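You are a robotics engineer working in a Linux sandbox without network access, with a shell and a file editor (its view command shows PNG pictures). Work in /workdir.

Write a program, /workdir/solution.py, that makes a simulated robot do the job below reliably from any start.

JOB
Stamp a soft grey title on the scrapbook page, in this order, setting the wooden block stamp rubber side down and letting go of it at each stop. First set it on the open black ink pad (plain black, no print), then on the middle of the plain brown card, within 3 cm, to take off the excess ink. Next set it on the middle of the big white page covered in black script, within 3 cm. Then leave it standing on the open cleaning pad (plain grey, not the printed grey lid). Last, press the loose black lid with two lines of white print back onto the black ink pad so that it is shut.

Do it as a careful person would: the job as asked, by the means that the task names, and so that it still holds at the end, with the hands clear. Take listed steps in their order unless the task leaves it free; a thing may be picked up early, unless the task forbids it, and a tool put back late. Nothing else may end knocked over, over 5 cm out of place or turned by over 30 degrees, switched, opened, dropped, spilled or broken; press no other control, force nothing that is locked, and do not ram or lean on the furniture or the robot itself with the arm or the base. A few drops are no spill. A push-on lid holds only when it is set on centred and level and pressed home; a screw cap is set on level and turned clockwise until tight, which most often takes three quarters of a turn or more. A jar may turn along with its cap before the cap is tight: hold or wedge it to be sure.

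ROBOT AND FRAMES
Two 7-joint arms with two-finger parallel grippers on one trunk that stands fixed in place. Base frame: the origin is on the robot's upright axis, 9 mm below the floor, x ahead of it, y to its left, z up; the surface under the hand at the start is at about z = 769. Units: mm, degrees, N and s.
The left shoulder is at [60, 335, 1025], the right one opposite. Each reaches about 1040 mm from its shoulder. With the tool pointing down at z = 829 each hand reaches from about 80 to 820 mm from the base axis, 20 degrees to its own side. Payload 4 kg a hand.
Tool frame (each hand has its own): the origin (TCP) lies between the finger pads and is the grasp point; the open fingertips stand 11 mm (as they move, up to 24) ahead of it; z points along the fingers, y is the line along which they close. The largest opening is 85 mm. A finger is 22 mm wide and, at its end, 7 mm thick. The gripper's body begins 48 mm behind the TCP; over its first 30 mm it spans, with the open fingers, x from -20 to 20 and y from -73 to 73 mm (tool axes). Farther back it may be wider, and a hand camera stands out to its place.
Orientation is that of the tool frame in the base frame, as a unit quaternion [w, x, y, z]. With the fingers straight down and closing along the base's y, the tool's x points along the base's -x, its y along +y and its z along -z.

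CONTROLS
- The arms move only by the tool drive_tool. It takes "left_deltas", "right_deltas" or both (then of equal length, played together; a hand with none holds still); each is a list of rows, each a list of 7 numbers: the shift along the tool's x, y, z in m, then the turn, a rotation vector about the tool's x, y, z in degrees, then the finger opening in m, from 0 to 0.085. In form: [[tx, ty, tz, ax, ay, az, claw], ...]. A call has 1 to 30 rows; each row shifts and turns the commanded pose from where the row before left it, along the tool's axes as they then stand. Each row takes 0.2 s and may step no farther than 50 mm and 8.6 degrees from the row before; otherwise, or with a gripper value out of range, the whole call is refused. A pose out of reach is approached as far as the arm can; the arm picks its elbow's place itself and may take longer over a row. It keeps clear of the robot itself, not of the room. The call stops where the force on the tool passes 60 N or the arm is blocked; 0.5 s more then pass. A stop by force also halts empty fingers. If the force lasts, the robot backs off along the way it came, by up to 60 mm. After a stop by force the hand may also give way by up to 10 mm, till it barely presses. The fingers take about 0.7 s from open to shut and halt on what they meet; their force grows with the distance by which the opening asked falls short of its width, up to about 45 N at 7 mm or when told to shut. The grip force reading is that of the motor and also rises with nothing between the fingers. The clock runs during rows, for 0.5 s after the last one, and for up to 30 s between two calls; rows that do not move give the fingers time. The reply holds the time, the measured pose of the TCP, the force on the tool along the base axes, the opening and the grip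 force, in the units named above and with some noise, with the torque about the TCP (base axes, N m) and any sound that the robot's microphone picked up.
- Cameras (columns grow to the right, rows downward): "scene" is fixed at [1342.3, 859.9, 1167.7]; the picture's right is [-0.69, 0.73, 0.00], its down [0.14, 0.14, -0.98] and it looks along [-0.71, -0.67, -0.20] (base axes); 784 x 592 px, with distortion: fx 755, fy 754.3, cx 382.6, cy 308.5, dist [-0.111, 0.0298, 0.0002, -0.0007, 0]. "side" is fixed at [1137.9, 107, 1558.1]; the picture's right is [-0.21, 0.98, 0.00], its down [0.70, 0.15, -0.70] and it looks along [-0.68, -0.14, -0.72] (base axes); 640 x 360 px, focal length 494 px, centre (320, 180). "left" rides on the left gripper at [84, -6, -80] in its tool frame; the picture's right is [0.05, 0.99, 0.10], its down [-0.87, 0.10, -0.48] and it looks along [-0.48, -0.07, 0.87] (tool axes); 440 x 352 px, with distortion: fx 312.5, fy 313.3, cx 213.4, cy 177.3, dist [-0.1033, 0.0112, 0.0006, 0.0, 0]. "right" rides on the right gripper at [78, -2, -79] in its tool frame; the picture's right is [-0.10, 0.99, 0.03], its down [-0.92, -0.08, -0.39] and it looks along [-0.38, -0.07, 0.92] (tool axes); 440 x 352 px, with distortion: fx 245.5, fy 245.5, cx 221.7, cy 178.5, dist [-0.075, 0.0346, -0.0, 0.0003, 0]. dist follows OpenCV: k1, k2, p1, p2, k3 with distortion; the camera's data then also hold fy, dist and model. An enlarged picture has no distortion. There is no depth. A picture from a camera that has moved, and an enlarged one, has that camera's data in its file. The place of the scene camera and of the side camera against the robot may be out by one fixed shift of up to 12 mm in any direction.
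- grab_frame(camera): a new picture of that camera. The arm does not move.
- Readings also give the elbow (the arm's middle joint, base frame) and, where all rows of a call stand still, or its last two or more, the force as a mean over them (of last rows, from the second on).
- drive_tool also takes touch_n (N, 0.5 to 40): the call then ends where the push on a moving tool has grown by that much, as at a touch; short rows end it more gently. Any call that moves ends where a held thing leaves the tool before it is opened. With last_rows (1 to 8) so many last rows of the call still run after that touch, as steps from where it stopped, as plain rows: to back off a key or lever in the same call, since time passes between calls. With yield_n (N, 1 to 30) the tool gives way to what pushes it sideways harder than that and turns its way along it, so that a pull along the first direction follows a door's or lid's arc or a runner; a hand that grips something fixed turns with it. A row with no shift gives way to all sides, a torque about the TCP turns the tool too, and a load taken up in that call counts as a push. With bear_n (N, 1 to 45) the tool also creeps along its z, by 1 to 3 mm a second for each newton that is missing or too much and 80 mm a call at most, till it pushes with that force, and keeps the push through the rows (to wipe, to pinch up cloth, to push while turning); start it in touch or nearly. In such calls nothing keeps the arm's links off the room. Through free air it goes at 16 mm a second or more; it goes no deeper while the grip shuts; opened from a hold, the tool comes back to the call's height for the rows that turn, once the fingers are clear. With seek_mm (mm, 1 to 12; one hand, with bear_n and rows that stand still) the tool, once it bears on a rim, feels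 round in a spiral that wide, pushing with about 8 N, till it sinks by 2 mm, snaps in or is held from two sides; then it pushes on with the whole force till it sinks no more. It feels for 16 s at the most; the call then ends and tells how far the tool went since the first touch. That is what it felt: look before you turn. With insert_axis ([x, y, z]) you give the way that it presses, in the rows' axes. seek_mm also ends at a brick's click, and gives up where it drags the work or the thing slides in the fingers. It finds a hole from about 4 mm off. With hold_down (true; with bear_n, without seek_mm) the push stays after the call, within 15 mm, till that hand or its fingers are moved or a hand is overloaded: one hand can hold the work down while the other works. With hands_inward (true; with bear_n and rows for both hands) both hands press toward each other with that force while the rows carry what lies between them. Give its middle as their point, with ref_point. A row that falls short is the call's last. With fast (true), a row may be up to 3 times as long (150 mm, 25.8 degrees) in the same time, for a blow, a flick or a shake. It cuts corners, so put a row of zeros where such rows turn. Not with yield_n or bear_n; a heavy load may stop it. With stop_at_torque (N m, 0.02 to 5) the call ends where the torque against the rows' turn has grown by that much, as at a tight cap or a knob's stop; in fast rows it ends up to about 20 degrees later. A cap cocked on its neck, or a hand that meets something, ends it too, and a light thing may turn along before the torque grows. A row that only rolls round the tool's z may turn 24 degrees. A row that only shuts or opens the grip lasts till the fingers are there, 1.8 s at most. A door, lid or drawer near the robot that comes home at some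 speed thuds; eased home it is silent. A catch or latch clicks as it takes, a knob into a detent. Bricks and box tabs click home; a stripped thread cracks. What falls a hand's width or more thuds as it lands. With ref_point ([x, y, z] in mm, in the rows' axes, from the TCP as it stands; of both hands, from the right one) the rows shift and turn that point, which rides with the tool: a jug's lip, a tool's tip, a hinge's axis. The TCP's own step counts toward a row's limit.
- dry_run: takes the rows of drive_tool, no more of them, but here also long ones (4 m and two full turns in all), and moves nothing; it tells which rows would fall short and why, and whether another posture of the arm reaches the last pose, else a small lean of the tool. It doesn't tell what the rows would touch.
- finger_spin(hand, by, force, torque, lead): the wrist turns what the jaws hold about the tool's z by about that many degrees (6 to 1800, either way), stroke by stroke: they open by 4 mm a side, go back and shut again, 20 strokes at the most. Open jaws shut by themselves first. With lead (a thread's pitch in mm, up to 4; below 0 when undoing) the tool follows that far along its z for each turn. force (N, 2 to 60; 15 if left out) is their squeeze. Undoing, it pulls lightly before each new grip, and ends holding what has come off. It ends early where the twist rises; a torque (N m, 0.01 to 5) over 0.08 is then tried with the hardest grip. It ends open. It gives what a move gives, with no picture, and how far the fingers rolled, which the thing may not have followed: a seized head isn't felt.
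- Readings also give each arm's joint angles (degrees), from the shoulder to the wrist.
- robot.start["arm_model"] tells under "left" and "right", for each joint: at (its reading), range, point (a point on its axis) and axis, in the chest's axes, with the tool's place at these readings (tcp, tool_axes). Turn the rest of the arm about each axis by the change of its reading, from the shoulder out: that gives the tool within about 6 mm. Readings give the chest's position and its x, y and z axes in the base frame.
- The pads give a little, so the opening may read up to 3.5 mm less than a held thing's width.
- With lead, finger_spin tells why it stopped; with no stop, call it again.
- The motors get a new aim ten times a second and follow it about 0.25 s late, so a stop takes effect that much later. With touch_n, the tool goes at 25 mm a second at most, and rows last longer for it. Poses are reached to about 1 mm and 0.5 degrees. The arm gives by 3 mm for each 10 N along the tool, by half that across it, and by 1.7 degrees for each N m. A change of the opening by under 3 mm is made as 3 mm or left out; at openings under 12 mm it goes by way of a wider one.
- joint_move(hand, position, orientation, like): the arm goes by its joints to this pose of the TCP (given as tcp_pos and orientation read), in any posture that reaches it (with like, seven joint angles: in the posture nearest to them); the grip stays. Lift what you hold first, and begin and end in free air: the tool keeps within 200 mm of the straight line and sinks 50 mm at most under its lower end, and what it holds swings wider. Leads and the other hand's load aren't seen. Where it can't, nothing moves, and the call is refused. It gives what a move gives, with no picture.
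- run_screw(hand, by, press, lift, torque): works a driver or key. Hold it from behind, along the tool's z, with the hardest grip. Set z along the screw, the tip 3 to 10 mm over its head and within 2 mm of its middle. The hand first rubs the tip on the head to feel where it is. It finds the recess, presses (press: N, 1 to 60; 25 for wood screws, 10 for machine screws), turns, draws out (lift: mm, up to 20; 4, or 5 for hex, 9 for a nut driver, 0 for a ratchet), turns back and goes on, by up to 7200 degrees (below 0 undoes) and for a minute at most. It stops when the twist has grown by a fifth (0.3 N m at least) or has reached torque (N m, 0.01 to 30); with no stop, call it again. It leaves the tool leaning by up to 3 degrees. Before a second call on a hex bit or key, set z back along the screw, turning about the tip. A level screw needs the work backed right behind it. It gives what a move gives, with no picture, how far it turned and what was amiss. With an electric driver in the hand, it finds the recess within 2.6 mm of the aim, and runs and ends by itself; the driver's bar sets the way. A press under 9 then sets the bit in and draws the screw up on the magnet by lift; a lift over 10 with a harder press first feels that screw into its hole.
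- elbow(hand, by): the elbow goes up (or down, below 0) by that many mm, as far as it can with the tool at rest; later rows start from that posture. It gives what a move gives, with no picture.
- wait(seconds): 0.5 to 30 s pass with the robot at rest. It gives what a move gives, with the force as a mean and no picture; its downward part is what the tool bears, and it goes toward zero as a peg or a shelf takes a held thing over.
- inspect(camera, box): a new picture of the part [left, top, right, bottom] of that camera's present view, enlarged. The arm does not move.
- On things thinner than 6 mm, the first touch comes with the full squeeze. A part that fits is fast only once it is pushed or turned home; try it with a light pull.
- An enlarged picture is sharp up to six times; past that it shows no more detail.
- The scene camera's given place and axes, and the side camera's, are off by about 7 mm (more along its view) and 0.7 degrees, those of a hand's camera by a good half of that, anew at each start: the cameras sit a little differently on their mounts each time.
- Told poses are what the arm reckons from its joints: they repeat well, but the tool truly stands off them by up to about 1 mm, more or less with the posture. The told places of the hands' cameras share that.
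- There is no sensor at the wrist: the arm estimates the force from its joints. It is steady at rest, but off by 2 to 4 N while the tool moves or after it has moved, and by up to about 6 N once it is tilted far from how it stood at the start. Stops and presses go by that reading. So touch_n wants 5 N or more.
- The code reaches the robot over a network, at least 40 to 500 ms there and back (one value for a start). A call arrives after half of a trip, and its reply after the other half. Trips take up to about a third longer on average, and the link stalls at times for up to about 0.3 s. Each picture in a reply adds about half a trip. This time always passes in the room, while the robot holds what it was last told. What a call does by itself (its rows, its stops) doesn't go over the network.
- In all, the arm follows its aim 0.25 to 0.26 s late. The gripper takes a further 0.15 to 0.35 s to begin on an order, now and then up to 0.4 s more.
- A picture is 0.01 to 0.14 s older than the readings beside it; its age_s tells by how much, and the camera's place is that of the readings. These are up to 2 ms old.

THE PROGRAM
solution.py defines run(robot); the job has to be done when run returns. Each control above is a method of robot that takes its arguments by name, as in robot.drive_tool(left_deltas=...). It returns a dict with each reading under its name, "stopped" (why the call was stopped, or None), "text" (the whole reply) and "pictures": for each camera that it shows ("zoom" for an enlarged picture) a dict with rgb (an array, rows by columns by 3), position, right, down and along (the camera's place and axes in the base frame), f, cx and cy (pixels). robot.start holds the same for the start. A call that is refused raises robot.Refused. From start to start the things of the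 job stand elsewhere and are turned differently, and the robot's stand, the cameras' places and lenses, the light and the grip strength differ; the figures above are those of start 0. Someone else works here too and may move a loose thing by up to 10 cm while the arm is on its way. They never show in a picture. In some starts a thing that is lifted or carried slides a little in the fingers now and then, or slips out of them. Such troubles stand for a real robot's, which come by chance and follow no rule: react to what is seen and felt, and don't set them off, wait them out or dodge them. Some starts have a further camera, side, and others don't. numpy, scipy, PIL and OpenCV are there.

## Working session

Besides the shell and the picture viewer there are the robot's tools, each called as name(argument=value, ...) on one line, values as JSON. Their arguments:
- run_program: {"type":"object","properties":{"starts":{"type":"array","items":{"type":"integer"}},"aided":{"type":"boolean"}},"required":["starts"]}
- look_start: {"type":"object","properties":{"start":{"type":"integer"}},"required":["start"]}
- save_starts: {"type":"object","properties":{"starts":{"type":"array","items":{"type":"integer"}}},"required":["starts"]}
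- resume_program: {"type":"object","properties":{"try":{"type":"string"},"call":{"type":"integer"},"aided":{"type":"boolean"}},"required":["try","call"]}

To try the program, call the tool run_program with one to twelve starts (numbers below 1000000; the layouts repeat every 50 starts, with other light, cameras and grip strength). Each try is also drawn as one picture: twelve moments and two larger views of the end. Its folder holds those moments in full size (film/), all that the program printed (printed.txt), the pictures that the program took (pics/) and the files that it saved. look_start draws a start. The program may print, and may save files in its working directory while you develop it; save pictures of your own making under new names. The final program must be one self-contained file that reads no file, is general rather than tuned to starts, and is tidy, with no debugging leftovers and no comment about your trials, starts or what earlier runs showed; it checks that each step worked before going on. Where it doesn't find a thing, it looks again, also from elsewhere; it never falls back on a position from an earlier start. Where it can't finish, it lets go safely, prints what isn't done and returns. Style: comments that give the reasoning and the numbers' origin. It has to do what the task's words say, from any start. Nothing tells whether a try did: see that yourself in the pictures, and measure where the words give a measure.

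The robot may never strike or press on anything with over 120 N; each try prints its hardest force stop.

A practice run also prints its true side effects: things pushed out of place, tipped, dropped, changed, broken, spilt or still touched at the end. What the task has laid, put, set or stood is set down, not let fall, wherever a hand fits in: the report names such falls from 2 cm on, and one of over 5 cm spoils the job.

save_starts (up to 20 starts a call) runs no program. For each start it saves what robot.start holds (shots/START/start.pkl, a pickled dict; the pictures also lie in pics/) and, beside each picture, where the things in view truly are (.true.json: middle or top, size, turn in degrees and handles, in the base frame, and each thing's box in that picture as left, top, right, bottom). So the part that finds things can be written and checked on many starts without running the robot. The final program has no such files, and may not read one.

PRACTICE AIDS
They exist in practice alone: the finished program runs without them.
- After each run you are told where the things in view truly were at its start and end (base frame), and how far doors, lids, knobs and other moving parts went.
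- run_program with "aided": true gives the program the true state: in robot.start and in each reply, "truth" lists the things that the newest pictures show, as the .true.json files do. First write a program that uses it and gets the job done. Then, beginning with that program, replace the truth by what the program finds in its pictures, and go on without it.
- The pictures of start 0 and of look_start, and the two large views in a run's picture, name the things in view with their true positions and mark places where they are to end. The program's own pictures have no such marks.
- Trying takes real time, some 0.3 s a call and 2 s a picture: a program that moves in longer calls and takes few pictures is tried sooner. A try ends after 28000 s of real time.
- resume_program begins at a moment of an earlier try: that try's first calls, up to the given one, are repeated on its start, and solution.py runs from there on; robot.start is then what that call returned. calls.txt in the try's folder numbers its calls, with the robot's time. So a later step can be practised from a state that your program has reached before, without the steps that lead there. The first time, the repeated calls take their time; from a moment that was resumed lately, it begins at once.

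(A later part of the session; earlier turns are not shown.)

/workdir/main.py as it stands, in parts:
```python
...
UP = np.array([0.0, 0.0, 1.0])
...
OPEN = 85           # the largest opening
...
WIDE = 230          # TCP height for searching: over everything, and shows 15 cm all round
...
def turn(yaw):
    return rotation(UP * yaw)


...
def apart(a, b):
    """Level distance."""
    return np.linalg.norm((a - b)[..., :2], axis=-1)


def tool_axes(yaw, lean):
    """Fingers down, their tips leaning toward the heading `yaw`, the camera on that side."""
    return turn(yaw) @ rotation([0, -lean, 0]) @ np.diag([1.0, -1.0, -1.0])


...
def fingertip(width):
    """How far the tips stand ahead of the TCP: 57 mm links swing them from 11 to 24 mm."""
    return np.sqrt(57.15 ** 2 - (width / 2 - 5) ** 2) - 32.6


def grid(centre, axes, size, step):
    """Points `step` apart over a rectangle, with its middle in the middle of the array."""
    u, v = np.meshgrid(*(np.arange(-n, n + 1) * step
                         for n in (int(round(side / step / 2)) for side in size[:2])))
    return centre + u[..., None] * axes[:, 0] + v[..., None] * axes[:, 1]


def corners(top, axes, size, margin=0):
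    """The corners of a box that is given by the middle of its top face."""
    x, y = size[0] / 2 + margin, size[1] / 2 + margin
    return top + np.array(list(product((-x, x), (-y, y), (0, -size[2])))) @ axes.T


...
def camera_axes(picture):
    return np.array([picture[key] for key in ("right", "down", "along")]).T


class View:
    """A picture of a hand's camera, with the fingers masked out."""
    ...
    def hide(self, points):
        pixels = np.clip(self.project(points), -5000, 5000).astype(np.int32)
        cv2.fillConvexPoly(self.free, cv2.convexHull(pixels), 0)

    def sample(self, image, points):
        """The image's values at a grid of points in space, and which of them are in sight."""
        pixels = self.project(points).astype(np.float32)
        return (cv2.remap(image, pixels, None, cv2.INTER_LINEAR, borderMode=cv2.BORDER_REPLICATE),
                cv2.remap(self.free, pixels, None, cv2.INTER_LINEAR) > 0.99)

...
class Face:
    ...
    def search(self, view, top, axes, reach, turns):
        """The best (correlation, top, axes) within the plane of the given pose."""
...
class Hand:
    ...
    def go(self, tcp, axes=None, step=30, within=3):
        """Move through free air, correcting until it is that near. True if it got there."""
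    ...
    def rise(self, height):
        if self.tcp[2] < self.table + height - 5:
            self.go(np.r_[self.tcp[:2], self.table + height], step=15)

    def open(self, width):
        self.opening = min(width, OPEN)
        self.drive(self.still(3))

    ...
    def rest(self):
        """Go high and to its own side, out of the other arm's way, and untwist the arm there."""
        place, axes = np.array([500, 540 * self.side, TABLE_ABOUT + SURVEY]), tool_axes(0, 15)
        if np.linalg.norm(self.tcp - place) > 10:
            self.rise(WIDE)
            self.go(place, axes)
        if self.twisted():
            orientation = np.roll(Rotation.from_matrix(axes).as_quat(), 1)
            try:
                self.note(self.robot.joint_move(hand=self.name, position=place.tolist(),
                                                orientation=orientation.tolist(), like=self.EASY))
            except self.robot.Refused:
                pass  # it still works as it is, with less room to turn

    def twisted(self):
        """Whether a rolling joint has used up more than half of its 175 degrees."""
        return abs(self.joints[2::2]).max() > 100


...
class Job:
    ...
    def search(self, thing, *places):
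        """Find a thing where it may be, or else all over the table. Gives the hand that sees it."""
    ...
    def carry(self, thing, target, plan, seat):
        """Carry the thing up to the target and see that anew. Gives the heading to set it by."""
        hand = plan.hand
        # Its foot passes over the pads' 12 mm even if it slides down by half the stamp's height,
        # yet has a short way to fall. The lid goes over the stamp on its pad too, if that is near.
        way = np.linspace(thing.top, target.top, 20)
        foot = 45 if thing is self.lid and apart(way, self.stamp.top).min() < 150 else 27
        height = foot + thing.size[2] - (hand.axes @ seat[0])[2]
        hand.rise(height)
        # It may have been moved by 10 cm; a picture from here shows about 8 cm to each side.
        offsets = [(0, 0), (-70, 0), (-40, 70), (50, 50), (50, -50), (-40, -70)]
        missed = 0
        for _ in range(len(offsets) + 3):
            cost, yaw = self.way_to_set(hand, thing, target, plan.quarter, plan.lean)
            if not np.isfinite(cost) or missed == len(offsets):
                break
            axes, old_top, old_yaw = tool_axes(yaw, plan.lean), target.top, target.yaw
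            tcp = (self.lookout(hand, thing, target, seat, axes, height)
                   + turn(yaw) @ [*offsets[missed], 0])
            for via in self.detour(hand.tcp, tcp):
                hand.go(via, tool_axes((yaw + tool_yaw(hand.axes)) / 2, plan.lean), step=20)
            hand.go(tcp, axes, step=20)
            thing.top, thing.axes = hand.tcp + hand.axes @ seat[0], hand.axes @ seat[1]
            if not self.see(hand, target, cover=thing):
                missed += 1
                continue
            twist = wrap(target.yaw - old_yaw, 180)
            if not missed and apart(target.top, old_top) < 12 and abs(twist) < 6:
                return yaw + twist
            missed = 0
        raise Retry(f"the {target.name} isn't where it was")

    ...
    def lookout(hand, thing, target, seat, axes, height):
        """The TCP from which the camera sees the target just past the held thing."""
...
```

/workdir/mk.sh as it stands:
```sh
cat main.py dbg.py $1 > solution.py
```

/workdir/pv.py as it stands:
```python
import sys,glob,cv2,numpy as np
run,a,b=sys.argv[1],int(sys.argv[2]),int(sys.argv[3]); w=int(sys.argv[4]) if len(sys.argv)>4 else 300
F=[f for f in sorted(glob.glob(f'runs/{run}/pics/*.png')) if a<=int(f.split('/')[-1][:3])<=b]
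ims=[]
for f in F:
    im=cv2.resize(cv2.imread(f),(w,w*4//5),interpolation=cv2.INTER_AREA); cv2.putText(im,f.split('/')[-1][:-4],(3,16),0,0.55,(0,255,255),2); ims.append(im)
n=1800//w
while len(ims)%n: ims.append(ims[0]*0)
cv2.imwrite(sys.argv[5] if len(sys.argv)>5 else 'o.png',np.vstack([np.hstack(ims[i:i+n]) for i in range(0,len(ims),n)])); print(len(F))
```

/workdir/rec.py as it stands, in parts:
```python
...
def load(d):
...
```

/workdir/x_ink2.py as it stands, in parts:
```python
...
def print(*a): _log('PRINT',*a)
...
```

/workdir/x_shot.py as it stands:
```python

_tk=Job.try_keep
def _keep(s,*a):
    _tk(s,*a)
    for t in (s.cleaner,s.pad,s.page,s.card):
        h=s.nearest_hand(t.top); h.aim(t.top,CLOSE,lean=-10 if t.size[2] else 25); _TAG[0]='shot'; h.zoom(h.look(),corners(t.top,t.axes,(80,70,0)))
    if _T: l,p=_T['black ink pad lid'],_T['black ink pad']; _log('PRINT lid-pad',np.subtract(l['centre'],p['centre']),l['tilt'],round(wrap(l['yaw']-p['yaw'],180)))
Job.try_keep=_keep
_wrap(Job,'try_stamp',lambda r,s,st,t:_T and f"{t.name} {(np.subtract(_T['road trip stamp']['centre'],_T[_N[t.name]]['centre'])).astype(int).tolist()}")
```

View /workdir/o.png

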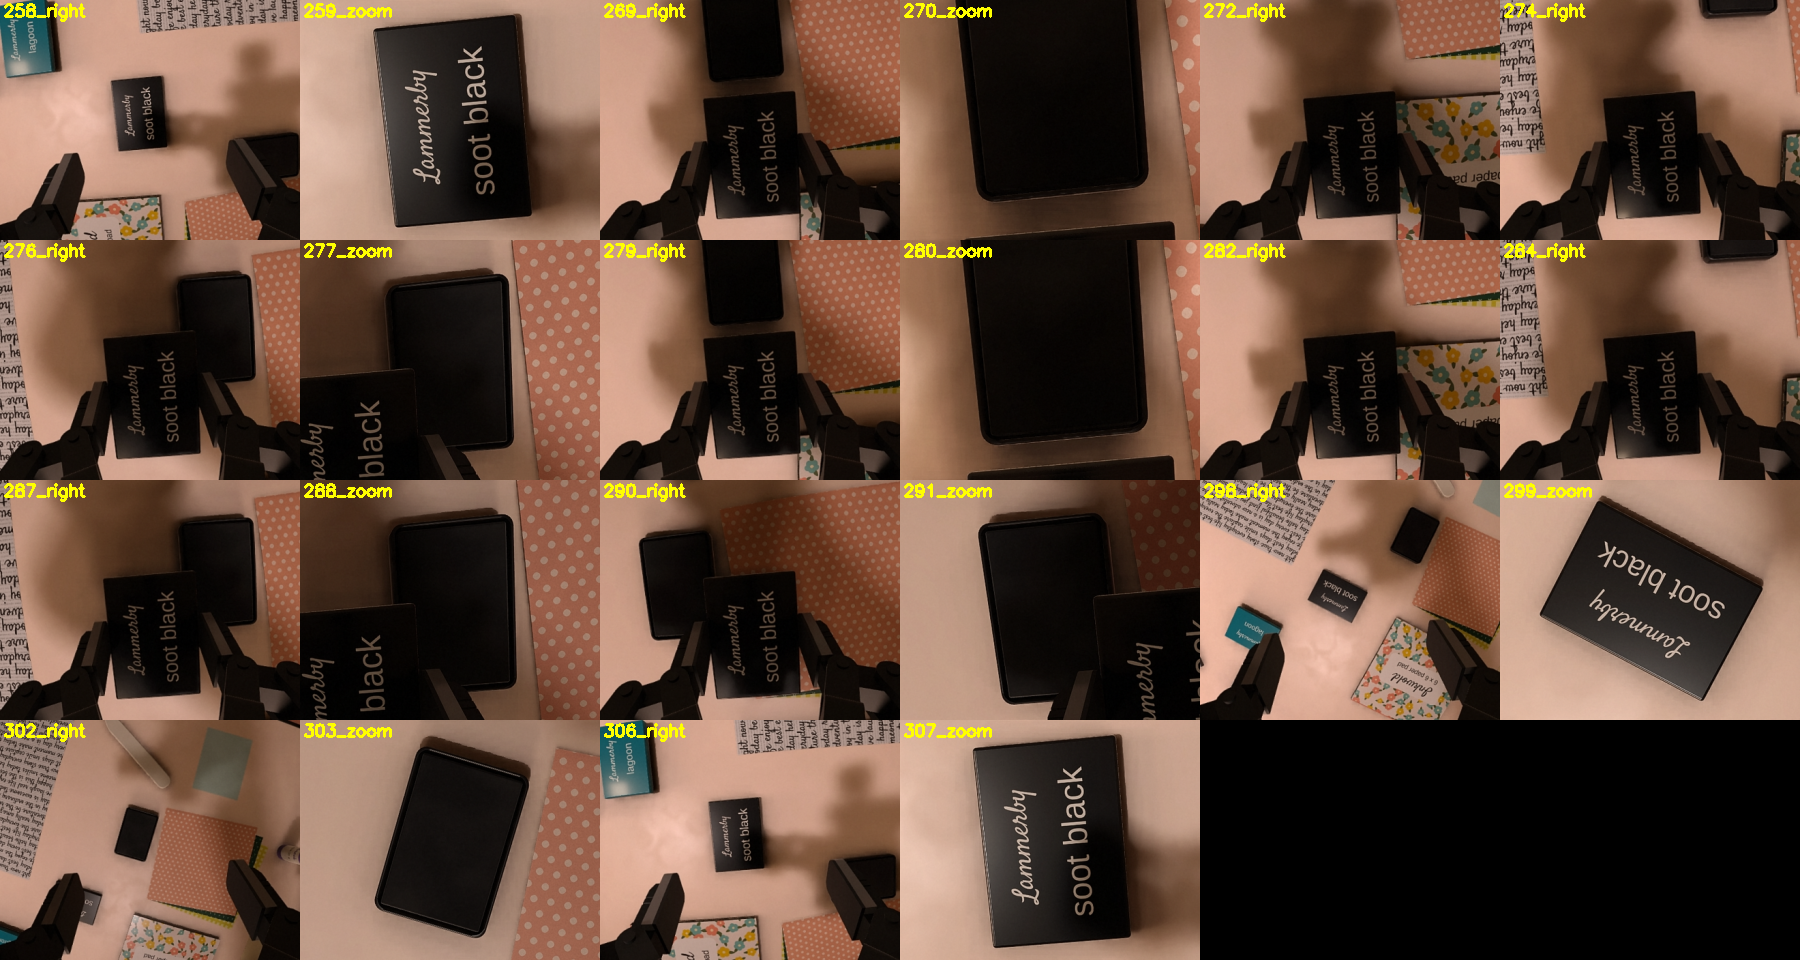

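View /workdir/o2.png

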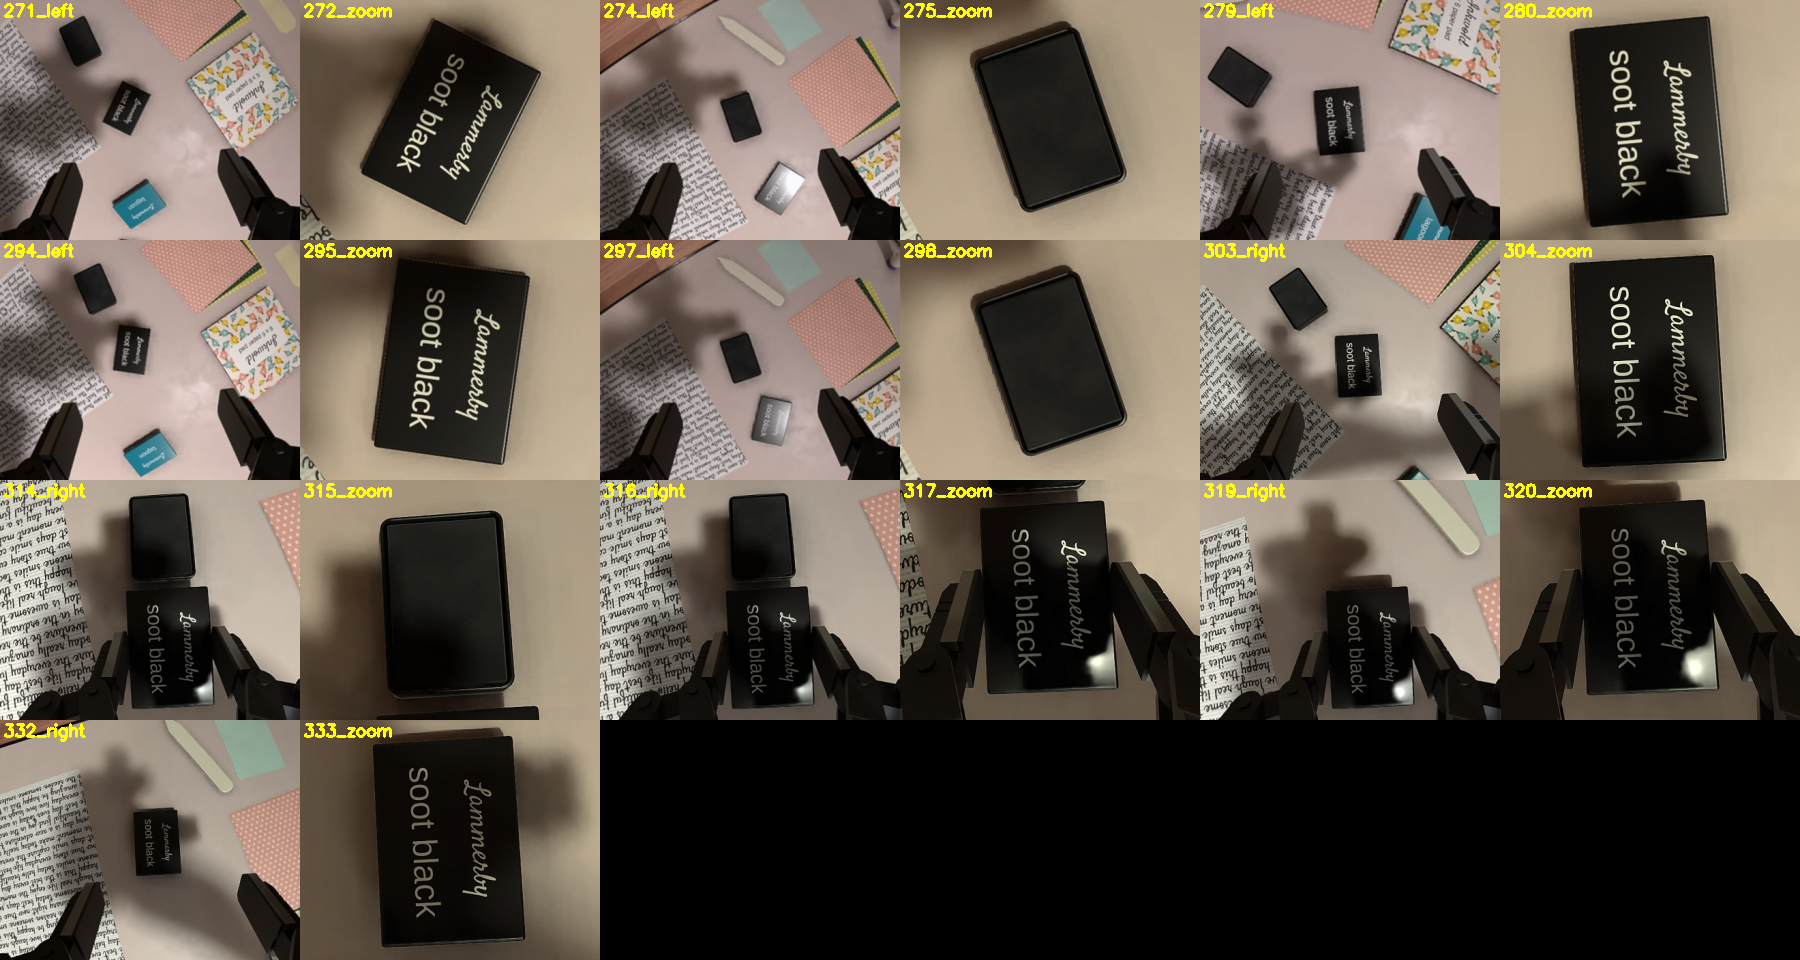

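```bash
cd /workdir && grep -c "slipped" runs/*/printed.txt | grep -v ":0" | tr '\n' ' '; echo; grep -l "lid: it slipped" runs/*/printed.txt; awk '$1>=208 && $1<=275 {printf "%s:%s%s ", $1,$2,substr($4,1,1)}' runs/034_start43/calls.txt; echo
cat > t30.py <<'E'
# visible share of the target from the lookouts, over all known camera mounts
import json,glob,pickle,numpy as np,cv2,sys
from main import *
cams=[]
for f in glob.glob('shots/*/start.pkl'):
    s=pickle.load(open(f,'rb'))
    class R: start=s
    for n in('left','right'): cams.append((f,Hand(R,n),s['pictures'][n]))
print(len(cams),'f',np.percentile([p['f'] for _,_,p in cams],[0,50,100]),'tilt',np.percentile([np.degrees(np.arcsin(-h.eye_axes[0,2])) for _,h,_ in cams],[0,50,100]).round())
class R: start=s
J=Job(R)
def share(h,pic,thing,target,q,lean,offs,tyaw=0):
    h.table=760; axes=tool_axes(0,lean); width=thing.size[1-q%2]
    over,pads=(2,[-5,0,-3]) if thing is J.lid else (6,[0,0,-9])
    corner=axes@[-10,0,fingertip(width)]; pads=axes@(pads+UP*fingertip(width))
    tcp=-pads+UP*(over-thing.size[2]+(pads-corner)[2]); seat=axes.T@-tcp,axes.T@turn(-90*q)
    target.top=np.array([600,0,760.+target.size[2]]); target.axes=turn(-90*q+tyaw)
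    height=27+thing.size[2]-(axes@seat[0])[2]
    h.tcp,h.axes,h.width=J.lookout(h,thing,target,seat,axes,height),axes,width
    A=axes@h.eye_axes; p=dict(pic,position=h.tcp+axes@h.eye,right=A[:,0],down=A[:,1],along=A[:,2])
    v=View(h,p); v.hide(corners(h.tcp+axes@seat[0],axes@seat[1],thing.size,2))
    return [v.sample(v.grey,grid(target.top-[*o,0],target.axes,target.size,2))[1].mean() for o in offs]
if __name__=='__main__':
  offs=[(0,0),(50,50),(50,-50),(40,62),(40,-62),(30,62),(30,-62)]
  for thing,target,ty in((J.lid,J.pad,0),(J.stamp,J.pad,0),(J.stamp,J.card,0),(J.stamp,J.card,45)):
   for q in(0,1):
    for lean in(4,13,22,40,58):
        S=np.array([share(h,p,thing,target,q,lean,offs,ty) for _,h,p in cams])
        if S[:,0].min()<.9: print(thing.name,target.name,ty,q,lean,'nominal min %.2f  <.8: %.2f'%(S[:,0].min(),(S[:,0]<.8).mean()),'best side min',[S[:,k:k+2].max(1).min().round(2).item() for k in(1,3,5)])
E
python3 t30.py; cat runs/034_start36/pics/269_right.json
```

```text
runs/016_start28/printed.txt:1 runs/016_start33/printed.txt:1 runs/017_start10/printed.txt:1 runs/017_start28/printed.txt:1 runs/019_start20/printed.txt:1 runs/019_start31/printed.txt:1 runs/020_start11/printed.txt:1 runs/020_start12/printed.txt:1 runs/020_start9/printed.txt:1 runs/021_start15/printed.txt:2 runs/021_start16/printed.txt:1 runs/021_start18/printed.txt:2 runs/022_start22/printed.txt:1 runs/023_start23/printed.txt:1 runs/024_start23/printed.txt:3 runs/026_start21/printed.txt:2 runs/027_start21/printed.txt:4 runs/031_start103/printed.txt:1 runs/031_start118/printed.txt:1 runs/033_start133/printed.txt:1 runs/033_start164/printed.txt:1 runs/034_start39/printed.txt:1 runs/034_start40/printed.txt:1 runs/034_start43/printed.txt:2 
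runs/020_start11/printed.txt
runs/020_start12/printed.txt
runs/020_start9/printed.txt
runs/031_start103/printed.txt
runs/034_start40/printed.txt
runs/034_start43/printed.txt
208:391.7d 209:393.6d 210:393.9g 211:395.2i 212:398.1d 213:402.1d 214:402.4g 215:402.9g 216:403.3i 217:408.0d 218:409.4d 219:409.7g 220:411.3i 221:413.5d 222:415.9d 223:417.9d 224:419.5d 225:422.3d 226:423.5d 227:425.1d 228:427.8d 229:429.6d 230:432.0d 231:434.6d 232:436.4d 233:436.7g 234:438.8i 235:441.8d 236:442.1g 237:442.7i 238:445.9d 239:447.3d 240:447.6g 241:449.2i 242:451.4d 243:453.8d 244:455.8d 245:457.4d 246:460.2d 247:461.4d 248:463.0d 249:465.3d 250:467.1d 251:469.5d 252:472.1d 253:473.9d 254:474.1g 255:476.2i 256:478.9d 257:479.2g 258:479.8i 259:485.6d 260:487.0d 261:492.3d 262:493.7d 263:494.0g 264:496.0i 265:498.1d 266:500.5d 267:502.5d 268:504.3d 269:507.1d 270:508.3d 271:509.9d 272:512.3d 273:512.6g 274:513.1i 275:513.7g 
70 f [240.8 280.  315.8] tilt [20. 25. 30.]
black lid ink pad 0 0 4 nominal min 0.58  <.8: 0.44 best side min [0.76, 0.97, 1.0]
black lid ink pad 0 0 13 nominal min 0.63  <.8: 0.19 best side min [0.77, 0.97, 1.0]
black lid ink pad 0 0 22 nominal min 0.72  <.8: 0.03 best side min [0.76, 0.96, 1.0]
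stamp ink pad 0 0 4 nominal min 0.78  <.8: 0.01 best side min [0.87, 0.99, 1.0]
stamp ink pad 0 0 13 nominal min 0.85  <.8: 0.00 best side min [0.83, 0.99, 1.0]
stamp brown card 0 0 4 nominal min 0.63  <.8: 0.43 best side min [0.86, 0.95, 0.94]
stamp brown card 0 0 13 nominal min 0.68  <.8: 0.17 best side min [0.83, 0.95, 0.97]
stamp brown card 0 0 22 nominal min 0.77  <.8: 0.03 best side min [0.8, 0.94, 0.97]
stamp brown card 45 0 4 nominal min 0.66  <.8: 0.17 best side min [0.86, 0.94, 0.94]
stamp brown card 45 0 13 nominal min 0.72  <.8: 0.04 best side min [0.85, 0.94, 0.97]
stamp brown card 45 0 22 nominal min 0.81  <.8: 0.00 best side min [0.84, 0.93, 0.97]
stamp brown card 45 1 4 nominal min 0.82  <.8: 0.00 best side min [0.7, 0.83, 0.89]
stamp brown card 45 1 13 nominal min 0.86  <.8: 0.00 best side min [0.7, 0.83, 0.9]
{"position": [752.8, -67.3, 921.0], "right": [-0.136, -0.9901, -0.0346], "down": [-0.9848, 0.1312, 0.1133], "along": [-0.1076, 0.0494, -0.993], "f": 313.5, "cx": 206.8, "cy": 170.5, "fy": 312.9, "dist": [-0.1202, 0.035, 0.0019, -0.0004, 0], "model": "radial", "age_s": 0.025}
```

```bash
cd /workdir
cat > probe.py <<'E'
import numpy as np
from scipy.spatial.transform import Rotation
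def run(robot):
    s=robot.start; T={}
    for r in [s]+[robot.grab_frame(camera=c) for c in ('scene','left','right')]:
        t=r.get('truth'); t=t['things'] if isinstance(t,dict) else t
        for x in t or []: T[x['name']]=x
    for n in ('black ink pad lid','black ink pad'): print(n,{k:T[n].get(k) for k in('centre','yaw','tilt')} if n in T else None)
    r=robot.wait(seconds=0.5)
    for h in('left','right'):
        if r[h+'_width']<80: print(h,r[h+'_tcp_pos'],Rotation.from_quat(np.roll(r[h+'_orientation'],-1)).as_matrix()[:,2].round(2),r[h+'_width'],r[h+'_grasp_force'])
E
cp probe.py solution.py
```

```text
(no output)
```

resume_program(try="034_start43", call=248, aided=true)

```text
start 43: the program ran to its end; ended at 466 s after 4 calls; force stops 0; side effects: ink black/cap is still touched; picture: runs/035_start43/film.png
truly, at the start (base frame, mm): road trip stamp middle [714.0, -37.0, 779.0], turned 32.0 degrees; black ink pad middle [804.0, -24.0, 772.0], turned -12.0 degrees; kraft card middle [865.0, 428.0, 767.0], its own corners [[917.0, 392.0, 767.0], [915.0, 468.0, 767.0], [813.0, 465.0, 767.0], [816.0, 388.0, 767.0]], 100% lying open; script scrapbook page middle [791.0, 211.0, 767.0], its own corners [[942.0, 57.0, 767.0], [946.0, 361.0, 767.0], [641.0, 366.0, 767.0], [637.0, 61.0, 767.0]], 100% lying open; stamp cleaning pad middle [385.0, 270.0, 772.0], turned -72.0 degrees; paper pad's cover middle [558.0, -201.0, 773.0], turned to -0.0 degrees (shut 0.0, open 180.0); teal dotted pad sheet middle [558.0, -201.0, 770.0], its own corners [[632.0, -278.0, 770.0], [635.0, -126.0, 770.0], [484.0, -123.0, 771.0], [481.0, -275.0, 771.0]], 100% lying open; blue check pad sheet middle [558.0, -201.0, 770.0], its own corners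 [[632.0, -278.0, 770.0], [635.0, -126.0, 770.0], [484.0, -123.0, 770.0], [481.0, -275.0, 770.0]], 100% lying open; yellow leaf pad sheet middle [558.0, -201.0, 769.0], its own corners [[632.0, -278.0, 769.0], [635.0, -126.0, 769.0], [484.0, -123.0, 770.0], [481.0, -275.0, 770.0]], 100% lying open; paper pad middle [556.0, -201.0, 770.0], turned 89.0 degrees; stamp cleaning pad lid middle [428.0, 157.0, 770.0], turned 133.0 degrees; brown sprig pad sheet middle [558.0, -201.0, 769.0], its own corners [[632.0, -278.0, 769.0], [635.0, -126.0, 769.0], [484.0, -123.0, 769.0], [481.0, -275.0, 769.0]], 100% lying open; coral striped pad sheet middle [558.0, -201.0, 769.0], its own corners [[632.0, -278.0, 769.0], [635.0, -126.0, 769.0], [484.0, -123.0, 769.0], [481.0, -275.0, 769.0]], 100% lying open; grey honeycomb pad sheet middle [558.0, -201.0, 768.0], its own corners [[632.0, -278.0, 768.0], [635.0, -126.0, 768.0], [484.0, -123.0, 768.0], [481.0, -275.0, 768.0]], 100% lying open; stylus middle [474.0, 285.0, 770.0], turned 96.0 degrees; teal ink pad lid middle [513.0, 70.0, 778.0], turned 89.0 degrees
truly, at the end (base frame, mm): road trip stamp middle [385.0, 271.0, 791.0], turned -72.0 degrees; black ink pad middle [804.0, -24.0, 772.0], turned -12.0 degrees; kraft card middle [865.0, 428.0, 767.0], its own corners [[917.0, 391.0, 767.0], [915.0, 468.0, 767.0], [814.0, 465.0, 767.0], [816.0, 389.0, 767.0]], 100% lying open; script scrapbook page middle [791.0, 211.0, 767.0], its own corners [[942.0, 57.0, 767.0], [946.0, 361.0, 767.0], [641.0, 366.0, 767.0], [637.0, 61.0, 767.0]], 100% lying open; stamp cleaning pad middle [385.0, 270.0, 772.0], turned -72.0 degrees; black ink pad lid middle [662.0, -17.0, 797.0], turned 116.0 degrees; teal ink pad lid middle [513.0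, 70.0, 778.0], turned 89.0 degrees; teal ink pad middle [513.0, 70.0, 772.0], turned 89.0 degrees; paper pad's cover middle [558.0, -201.0, 773.0], turned to -0.0 degrees (shut 0.0, open 180.0); teal dotted pad sheet middle [558.0, -201.0, 770.0], its own corners [[632.0, -278.0, 770.0], [635.0, -126.0, 770.0], [484.0, -123.0, 771.0], [481.0, -275.0, 771.0]], 100% lying open; blue check pad sheet middle [558.0, -201.0, 770.0], its own corners [[632.0, -278.0, 770.0], [635.0, -126.0, 770.0], [484.0, -123.0, 770.0], [481.0, -275.0, 770.0]], 100% lying open; yellow leaf pad sheet middle [558.0, -201.0, 769.0], its own corners [[632.0, -278.0, 769.0], [635.0, -126.0, 769.0], [484.0, -123.0, 770.0], [481.0, -275.0, 770.0]], 100% lying open; brown sprig pad sheet middle [558.0, -201.0, 769.0], its own corners [[632.0, -278.0, 769.0], [635.0, -126.0, 769.0], [484.0, -123.0, 769.0], [481.0, -275.0, 769.0]], 100% lying open; coral striped pad sheet middle [558.0, -201.0, 769.0], its own corners [[632.0, -278.0, 769.0], [635.0, -126.0, 769.0], [484.0, -123.0, 769.0], [481.0, -275.0, 769.0]], 100% lying open; grey honeycomb pad sheet middle [558.0, -201.0, 768.0], its own corners [[632.0, -278.0, 768.0], [635.0, -126.0, 768.0], [484.0, -123.0, 768.0], [481.0, -275.0, 768.0]], 100% lying open; pink dotted paper middle [749.0, -209.0, 767.0], its own corners [[832.0, -278.0, 767.0], [819.0, -126.0, 767.0], [667.0, -139.0, 767.0], [680.0, -291.0, 767.0]], 100% lying open
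truly, parts that move: paper pad's cover turns from 0 (shut) to 180 (open) degrees: -0 at the start, -0 to -0 on the way, -0 at the end; punch lever turns from 0 (shut) to 12 (open) degrees: -0 at the start, -0 to -0 on the way, -0 at the end; embossing crank turns from 0 (shut) to 1440 (open) degrees: 0 at the start, 0 to 0 on the way, 0 at the end; embossing folder's lid turns from 0 (shut) to 110 (open) degrees: -0 at the start, -0 to -0 on the way, -0 at the end; embossing folder slides from 0 (shut) to 200 (open) mm: 0 at the start, 0 to 0 on the way, 0 at the end; album cover turns from 0 (shut) to 180 (open) degrees: -0 at the start, -0 to -0 on the way, -0 at the end
black ink pad lid {'centre': [662.0, -17.0, 797.0], 'yaw': 116.0, 'tilt': 0}
black ink pad {'centre': [804.0, -24.0, 772.0], 'yaw': -12.0, 'tilt': 0}
left [660.8, -13.6, 818.0] [ 0.23 -0.47 -0.86] 55.1 38.2
right [500.2, -540.0, 1058.5] [ 0.26  0.   -0.97] 0.0 31.4
```

```bash
cd /workdir && cp main.py solution.py && cat > t31.py <<'E'
from t30 import *
rng=np.random.default_rng(0)
C=[(x,y) for x in(-110,-70,-40,0,30,70,100) for y in(-110,-62,0,62,110)]
D=[r*np.array([np.cos(a),np.sin(a)]) for r,a in zip(rng.uniform(30,100,24),np.linspace(0,6.28,24))]
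M=[]
for _,h,p in cams[::7]:
  for thing,target in((J.lid,J.pad),(J.stamp,J.pad),(J.stamp,J.card)):
    for lean in(10,25,45):
      S=np.array(share(h,p,thing,target,0,lean,[np.subtract(c,d) for d in D for c in C])).reshape(len(D),len(C))
      M.append(S>(0.7 if target is J.card else 0.85))
M=np.vstack(M); pick=[C.index(c) for c in((0,0),(30,62),(30,-62))]
print(M[:,pick].any(1).mean())
for _ in range(5):
    k=max(range(len(C)),key=lambda k:M[:,pick+[k]].any(1).mean()); pick.append(k); print(C[k],M[:,pick].any(1).mean().round(2))
print(M[:,[C.index(c) for c in((0,0),(30,62),(30,-62),(-70,0),(70,0))]].any(1).mean())
E
python3 t31.py
```

```text
70 f [240.8 280.  315.8] tilt [20. 25. 30.]
0.7157407407407408
(-70, 62) 0.87
(100, -62) 0.95
(-40, 0) 0.97
(70, 0) 0.98
(30, 0) 0.98
0.937037037037037
```

```bash
cd /workdir && cat > t32.py <<'E'
import glob,re,pickle,numpy as np,cv2
from main import *
for d in sorted(glob.glob('runs/02[2368]_*')+glob.glob('runs/03[13]_*')+glob.glob('runs/019_*')):
    try: L=open(d+'/log.txt').read().split('\n'); R,cal=pickle.load(open(d+'/rec2.pkl','rb'))
    except Exception: continue
    on=False
    for i,l in enumerate(L):
        if l.startswith('PLAN black lid'): on=l[23:]
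        if on and l.startswith('SEE ink pad True'):
            n=int(re.search(r'#(\d+)',l)[1]); r=R[n-1]
            if not r['holds']: continue
            t=r['T']['black ink pad']; c=corners(np.r_[t['centre'][:2],t['top_z']],turn(t['yaw']),(70,46,0)); p=r['pic']
            ray=(c-p['position'])@camera_axes(p); v=(p['cy']+p['f']*ray[:,1]/ray[:,2]*0.98).min()
            rest=L[i:]; nxt=next((k for k,x in enumerate(rest) if x.startswith('PLAN')),len(rest))
            seat=[x for x in rest[:nxt] if x.startswith('SEAT')]
            e=lambda s:np.array(re.search(r'ERR \[([^]]*)\]',s)[1].split(),float)[:2]
            y=lambda s:float(re.search(r'yaw (\S+)',s)[1])
            if seat: print(d[5:],on,'top row %4d'%v,'pad',e(l).round(1),y(l),'lid',e(seat[-1]).round(1),y(seat[-1]),[x[34:60] for x in rest[:nxt] if 'Trouble' in x] or '')
E
python3 t32.py; python3 pv.py 034_start39 280 345 300
```

```text
20Traceback (most recent call last):
  File "/workdir/t32.py", line 12, in <module>
    t=r['T']['black ink pad']; c=corners(np.r_[t['centre'][:2],t['top_z']],turn(t['yaw']),(70,46,0)); p=r['pic']
                                                               ~^^^^^^^^^
KeyError: 'top_z'
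```

View /workdir/o.png

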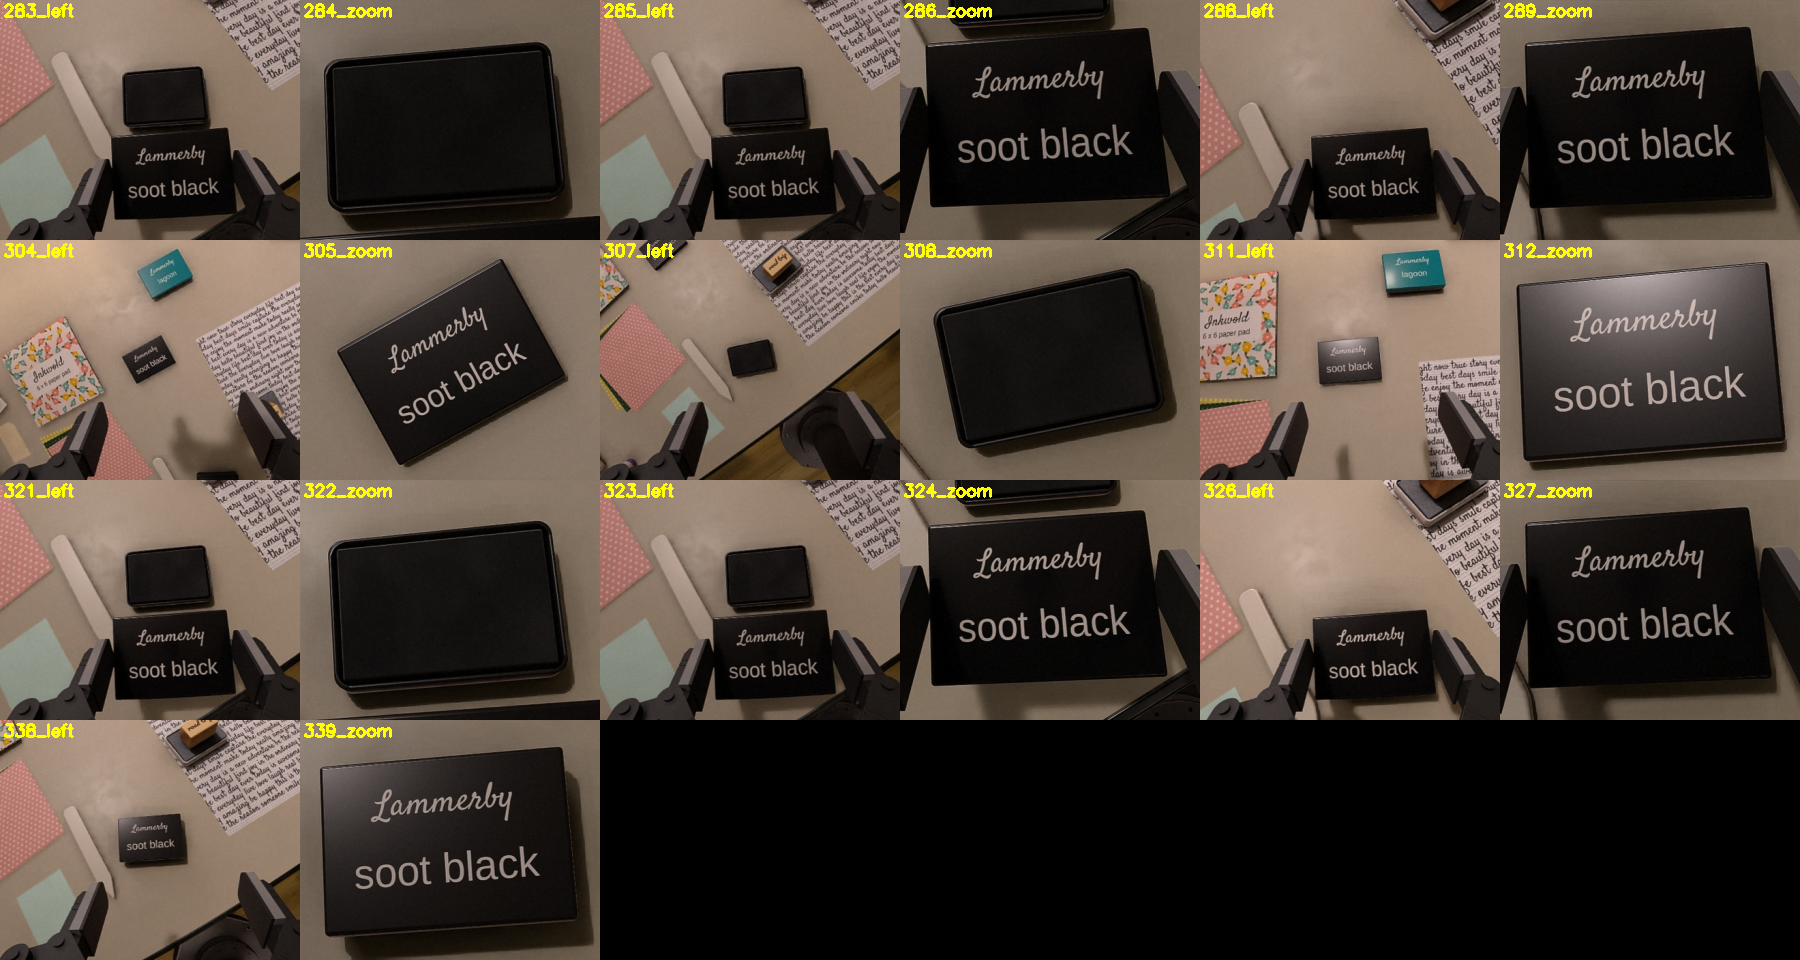

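```bash
cd /workdir && sed -i "s/t\['top_z'\]/t['centre'][2]+6/" t32.py && python3 t32.py | awk '{ if ($9<15 || /\x27/) print }' | cut -c1-150; python3 - <<'E'
s=open('main.py').read()
def ed(a,b):
    global s
    assert s.count(a)==1,a
    s=s.replace(a,b)
ed("""        # It may have been moved by 10 cm; a picture from here shows about 8 cm to each side.
        offsets = [(0, 0), (-70, 0), (-40, 70), (50, 50), (50, -50), (-40, -70)]
        missed = 0
        for _ in range(len(offsets) + 3):
""","""        # A narrow lens cuts off the target's far end; from a lid's width aside all of it shows.
        # The looks from farther back and ahead are for a target that was moved by 10 cm.
        offsets = [(0, 0), (30, 62), (30, -62), (-70, 0), (70, 0)]
        missed = 0
        for _ in range(2 * len(offsets)):  # once to find it, once to see that it stays there
""")
ed("""            if not missed and apart(target.top, old_top) < 12 and abs(twist) < 6:""",
   """            if apart(target.top, old_top) < 12 and abs(twist) < 6:""")
ed("""            self.rise(WIDE)
            self.go(place, axes)
        if self.twisted():""","""            self.rise(WIDE)
            self.opening = OPEN
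            self.go(place, axes)
        if self.twisted():""")
open('main.py','w').write(s)
E
cat > x_side.py <<'E'

# every first look with a held thing is made to miss
_see=Job.see; _ca=Job.carry; _MISS=[0]
def _carry(s,*a):
    _MISS[0]=1+(len(_REC)//2)%2; return _ca(s,*a)
def _s(s,h,t,cover=None):
    if h.holds and _MISS[0]: _MISS[0]-=1; return False
    return _see(s,h,t,cover)
Job.see=_s; Job.carry=_carry
E
sh mk.sh "x_shot.py x_side.py"; cp main.py main_v10.py
```

```text
026_start19 2.7 left q3 lean 31 top row   81 pad [-0.4 -1. ] -0.3 lid [-1.9 -0.8] 0.1 ["it didn't sink over the ri"]
028_start25 9.0 right q3 lean 19 top row  103 pad [ 0.1 -0.5] 0.2 lid [ 0.3 -0.1] 0.4 ["it didn't sink over the ri"]
031_start112 0.8 right q3 lean 25 top row   93 pad [ 0.4 -0.4] -0.3 lid [ 0.8 -0.3] -0.3 ["it didn't sink over the ri"]
```

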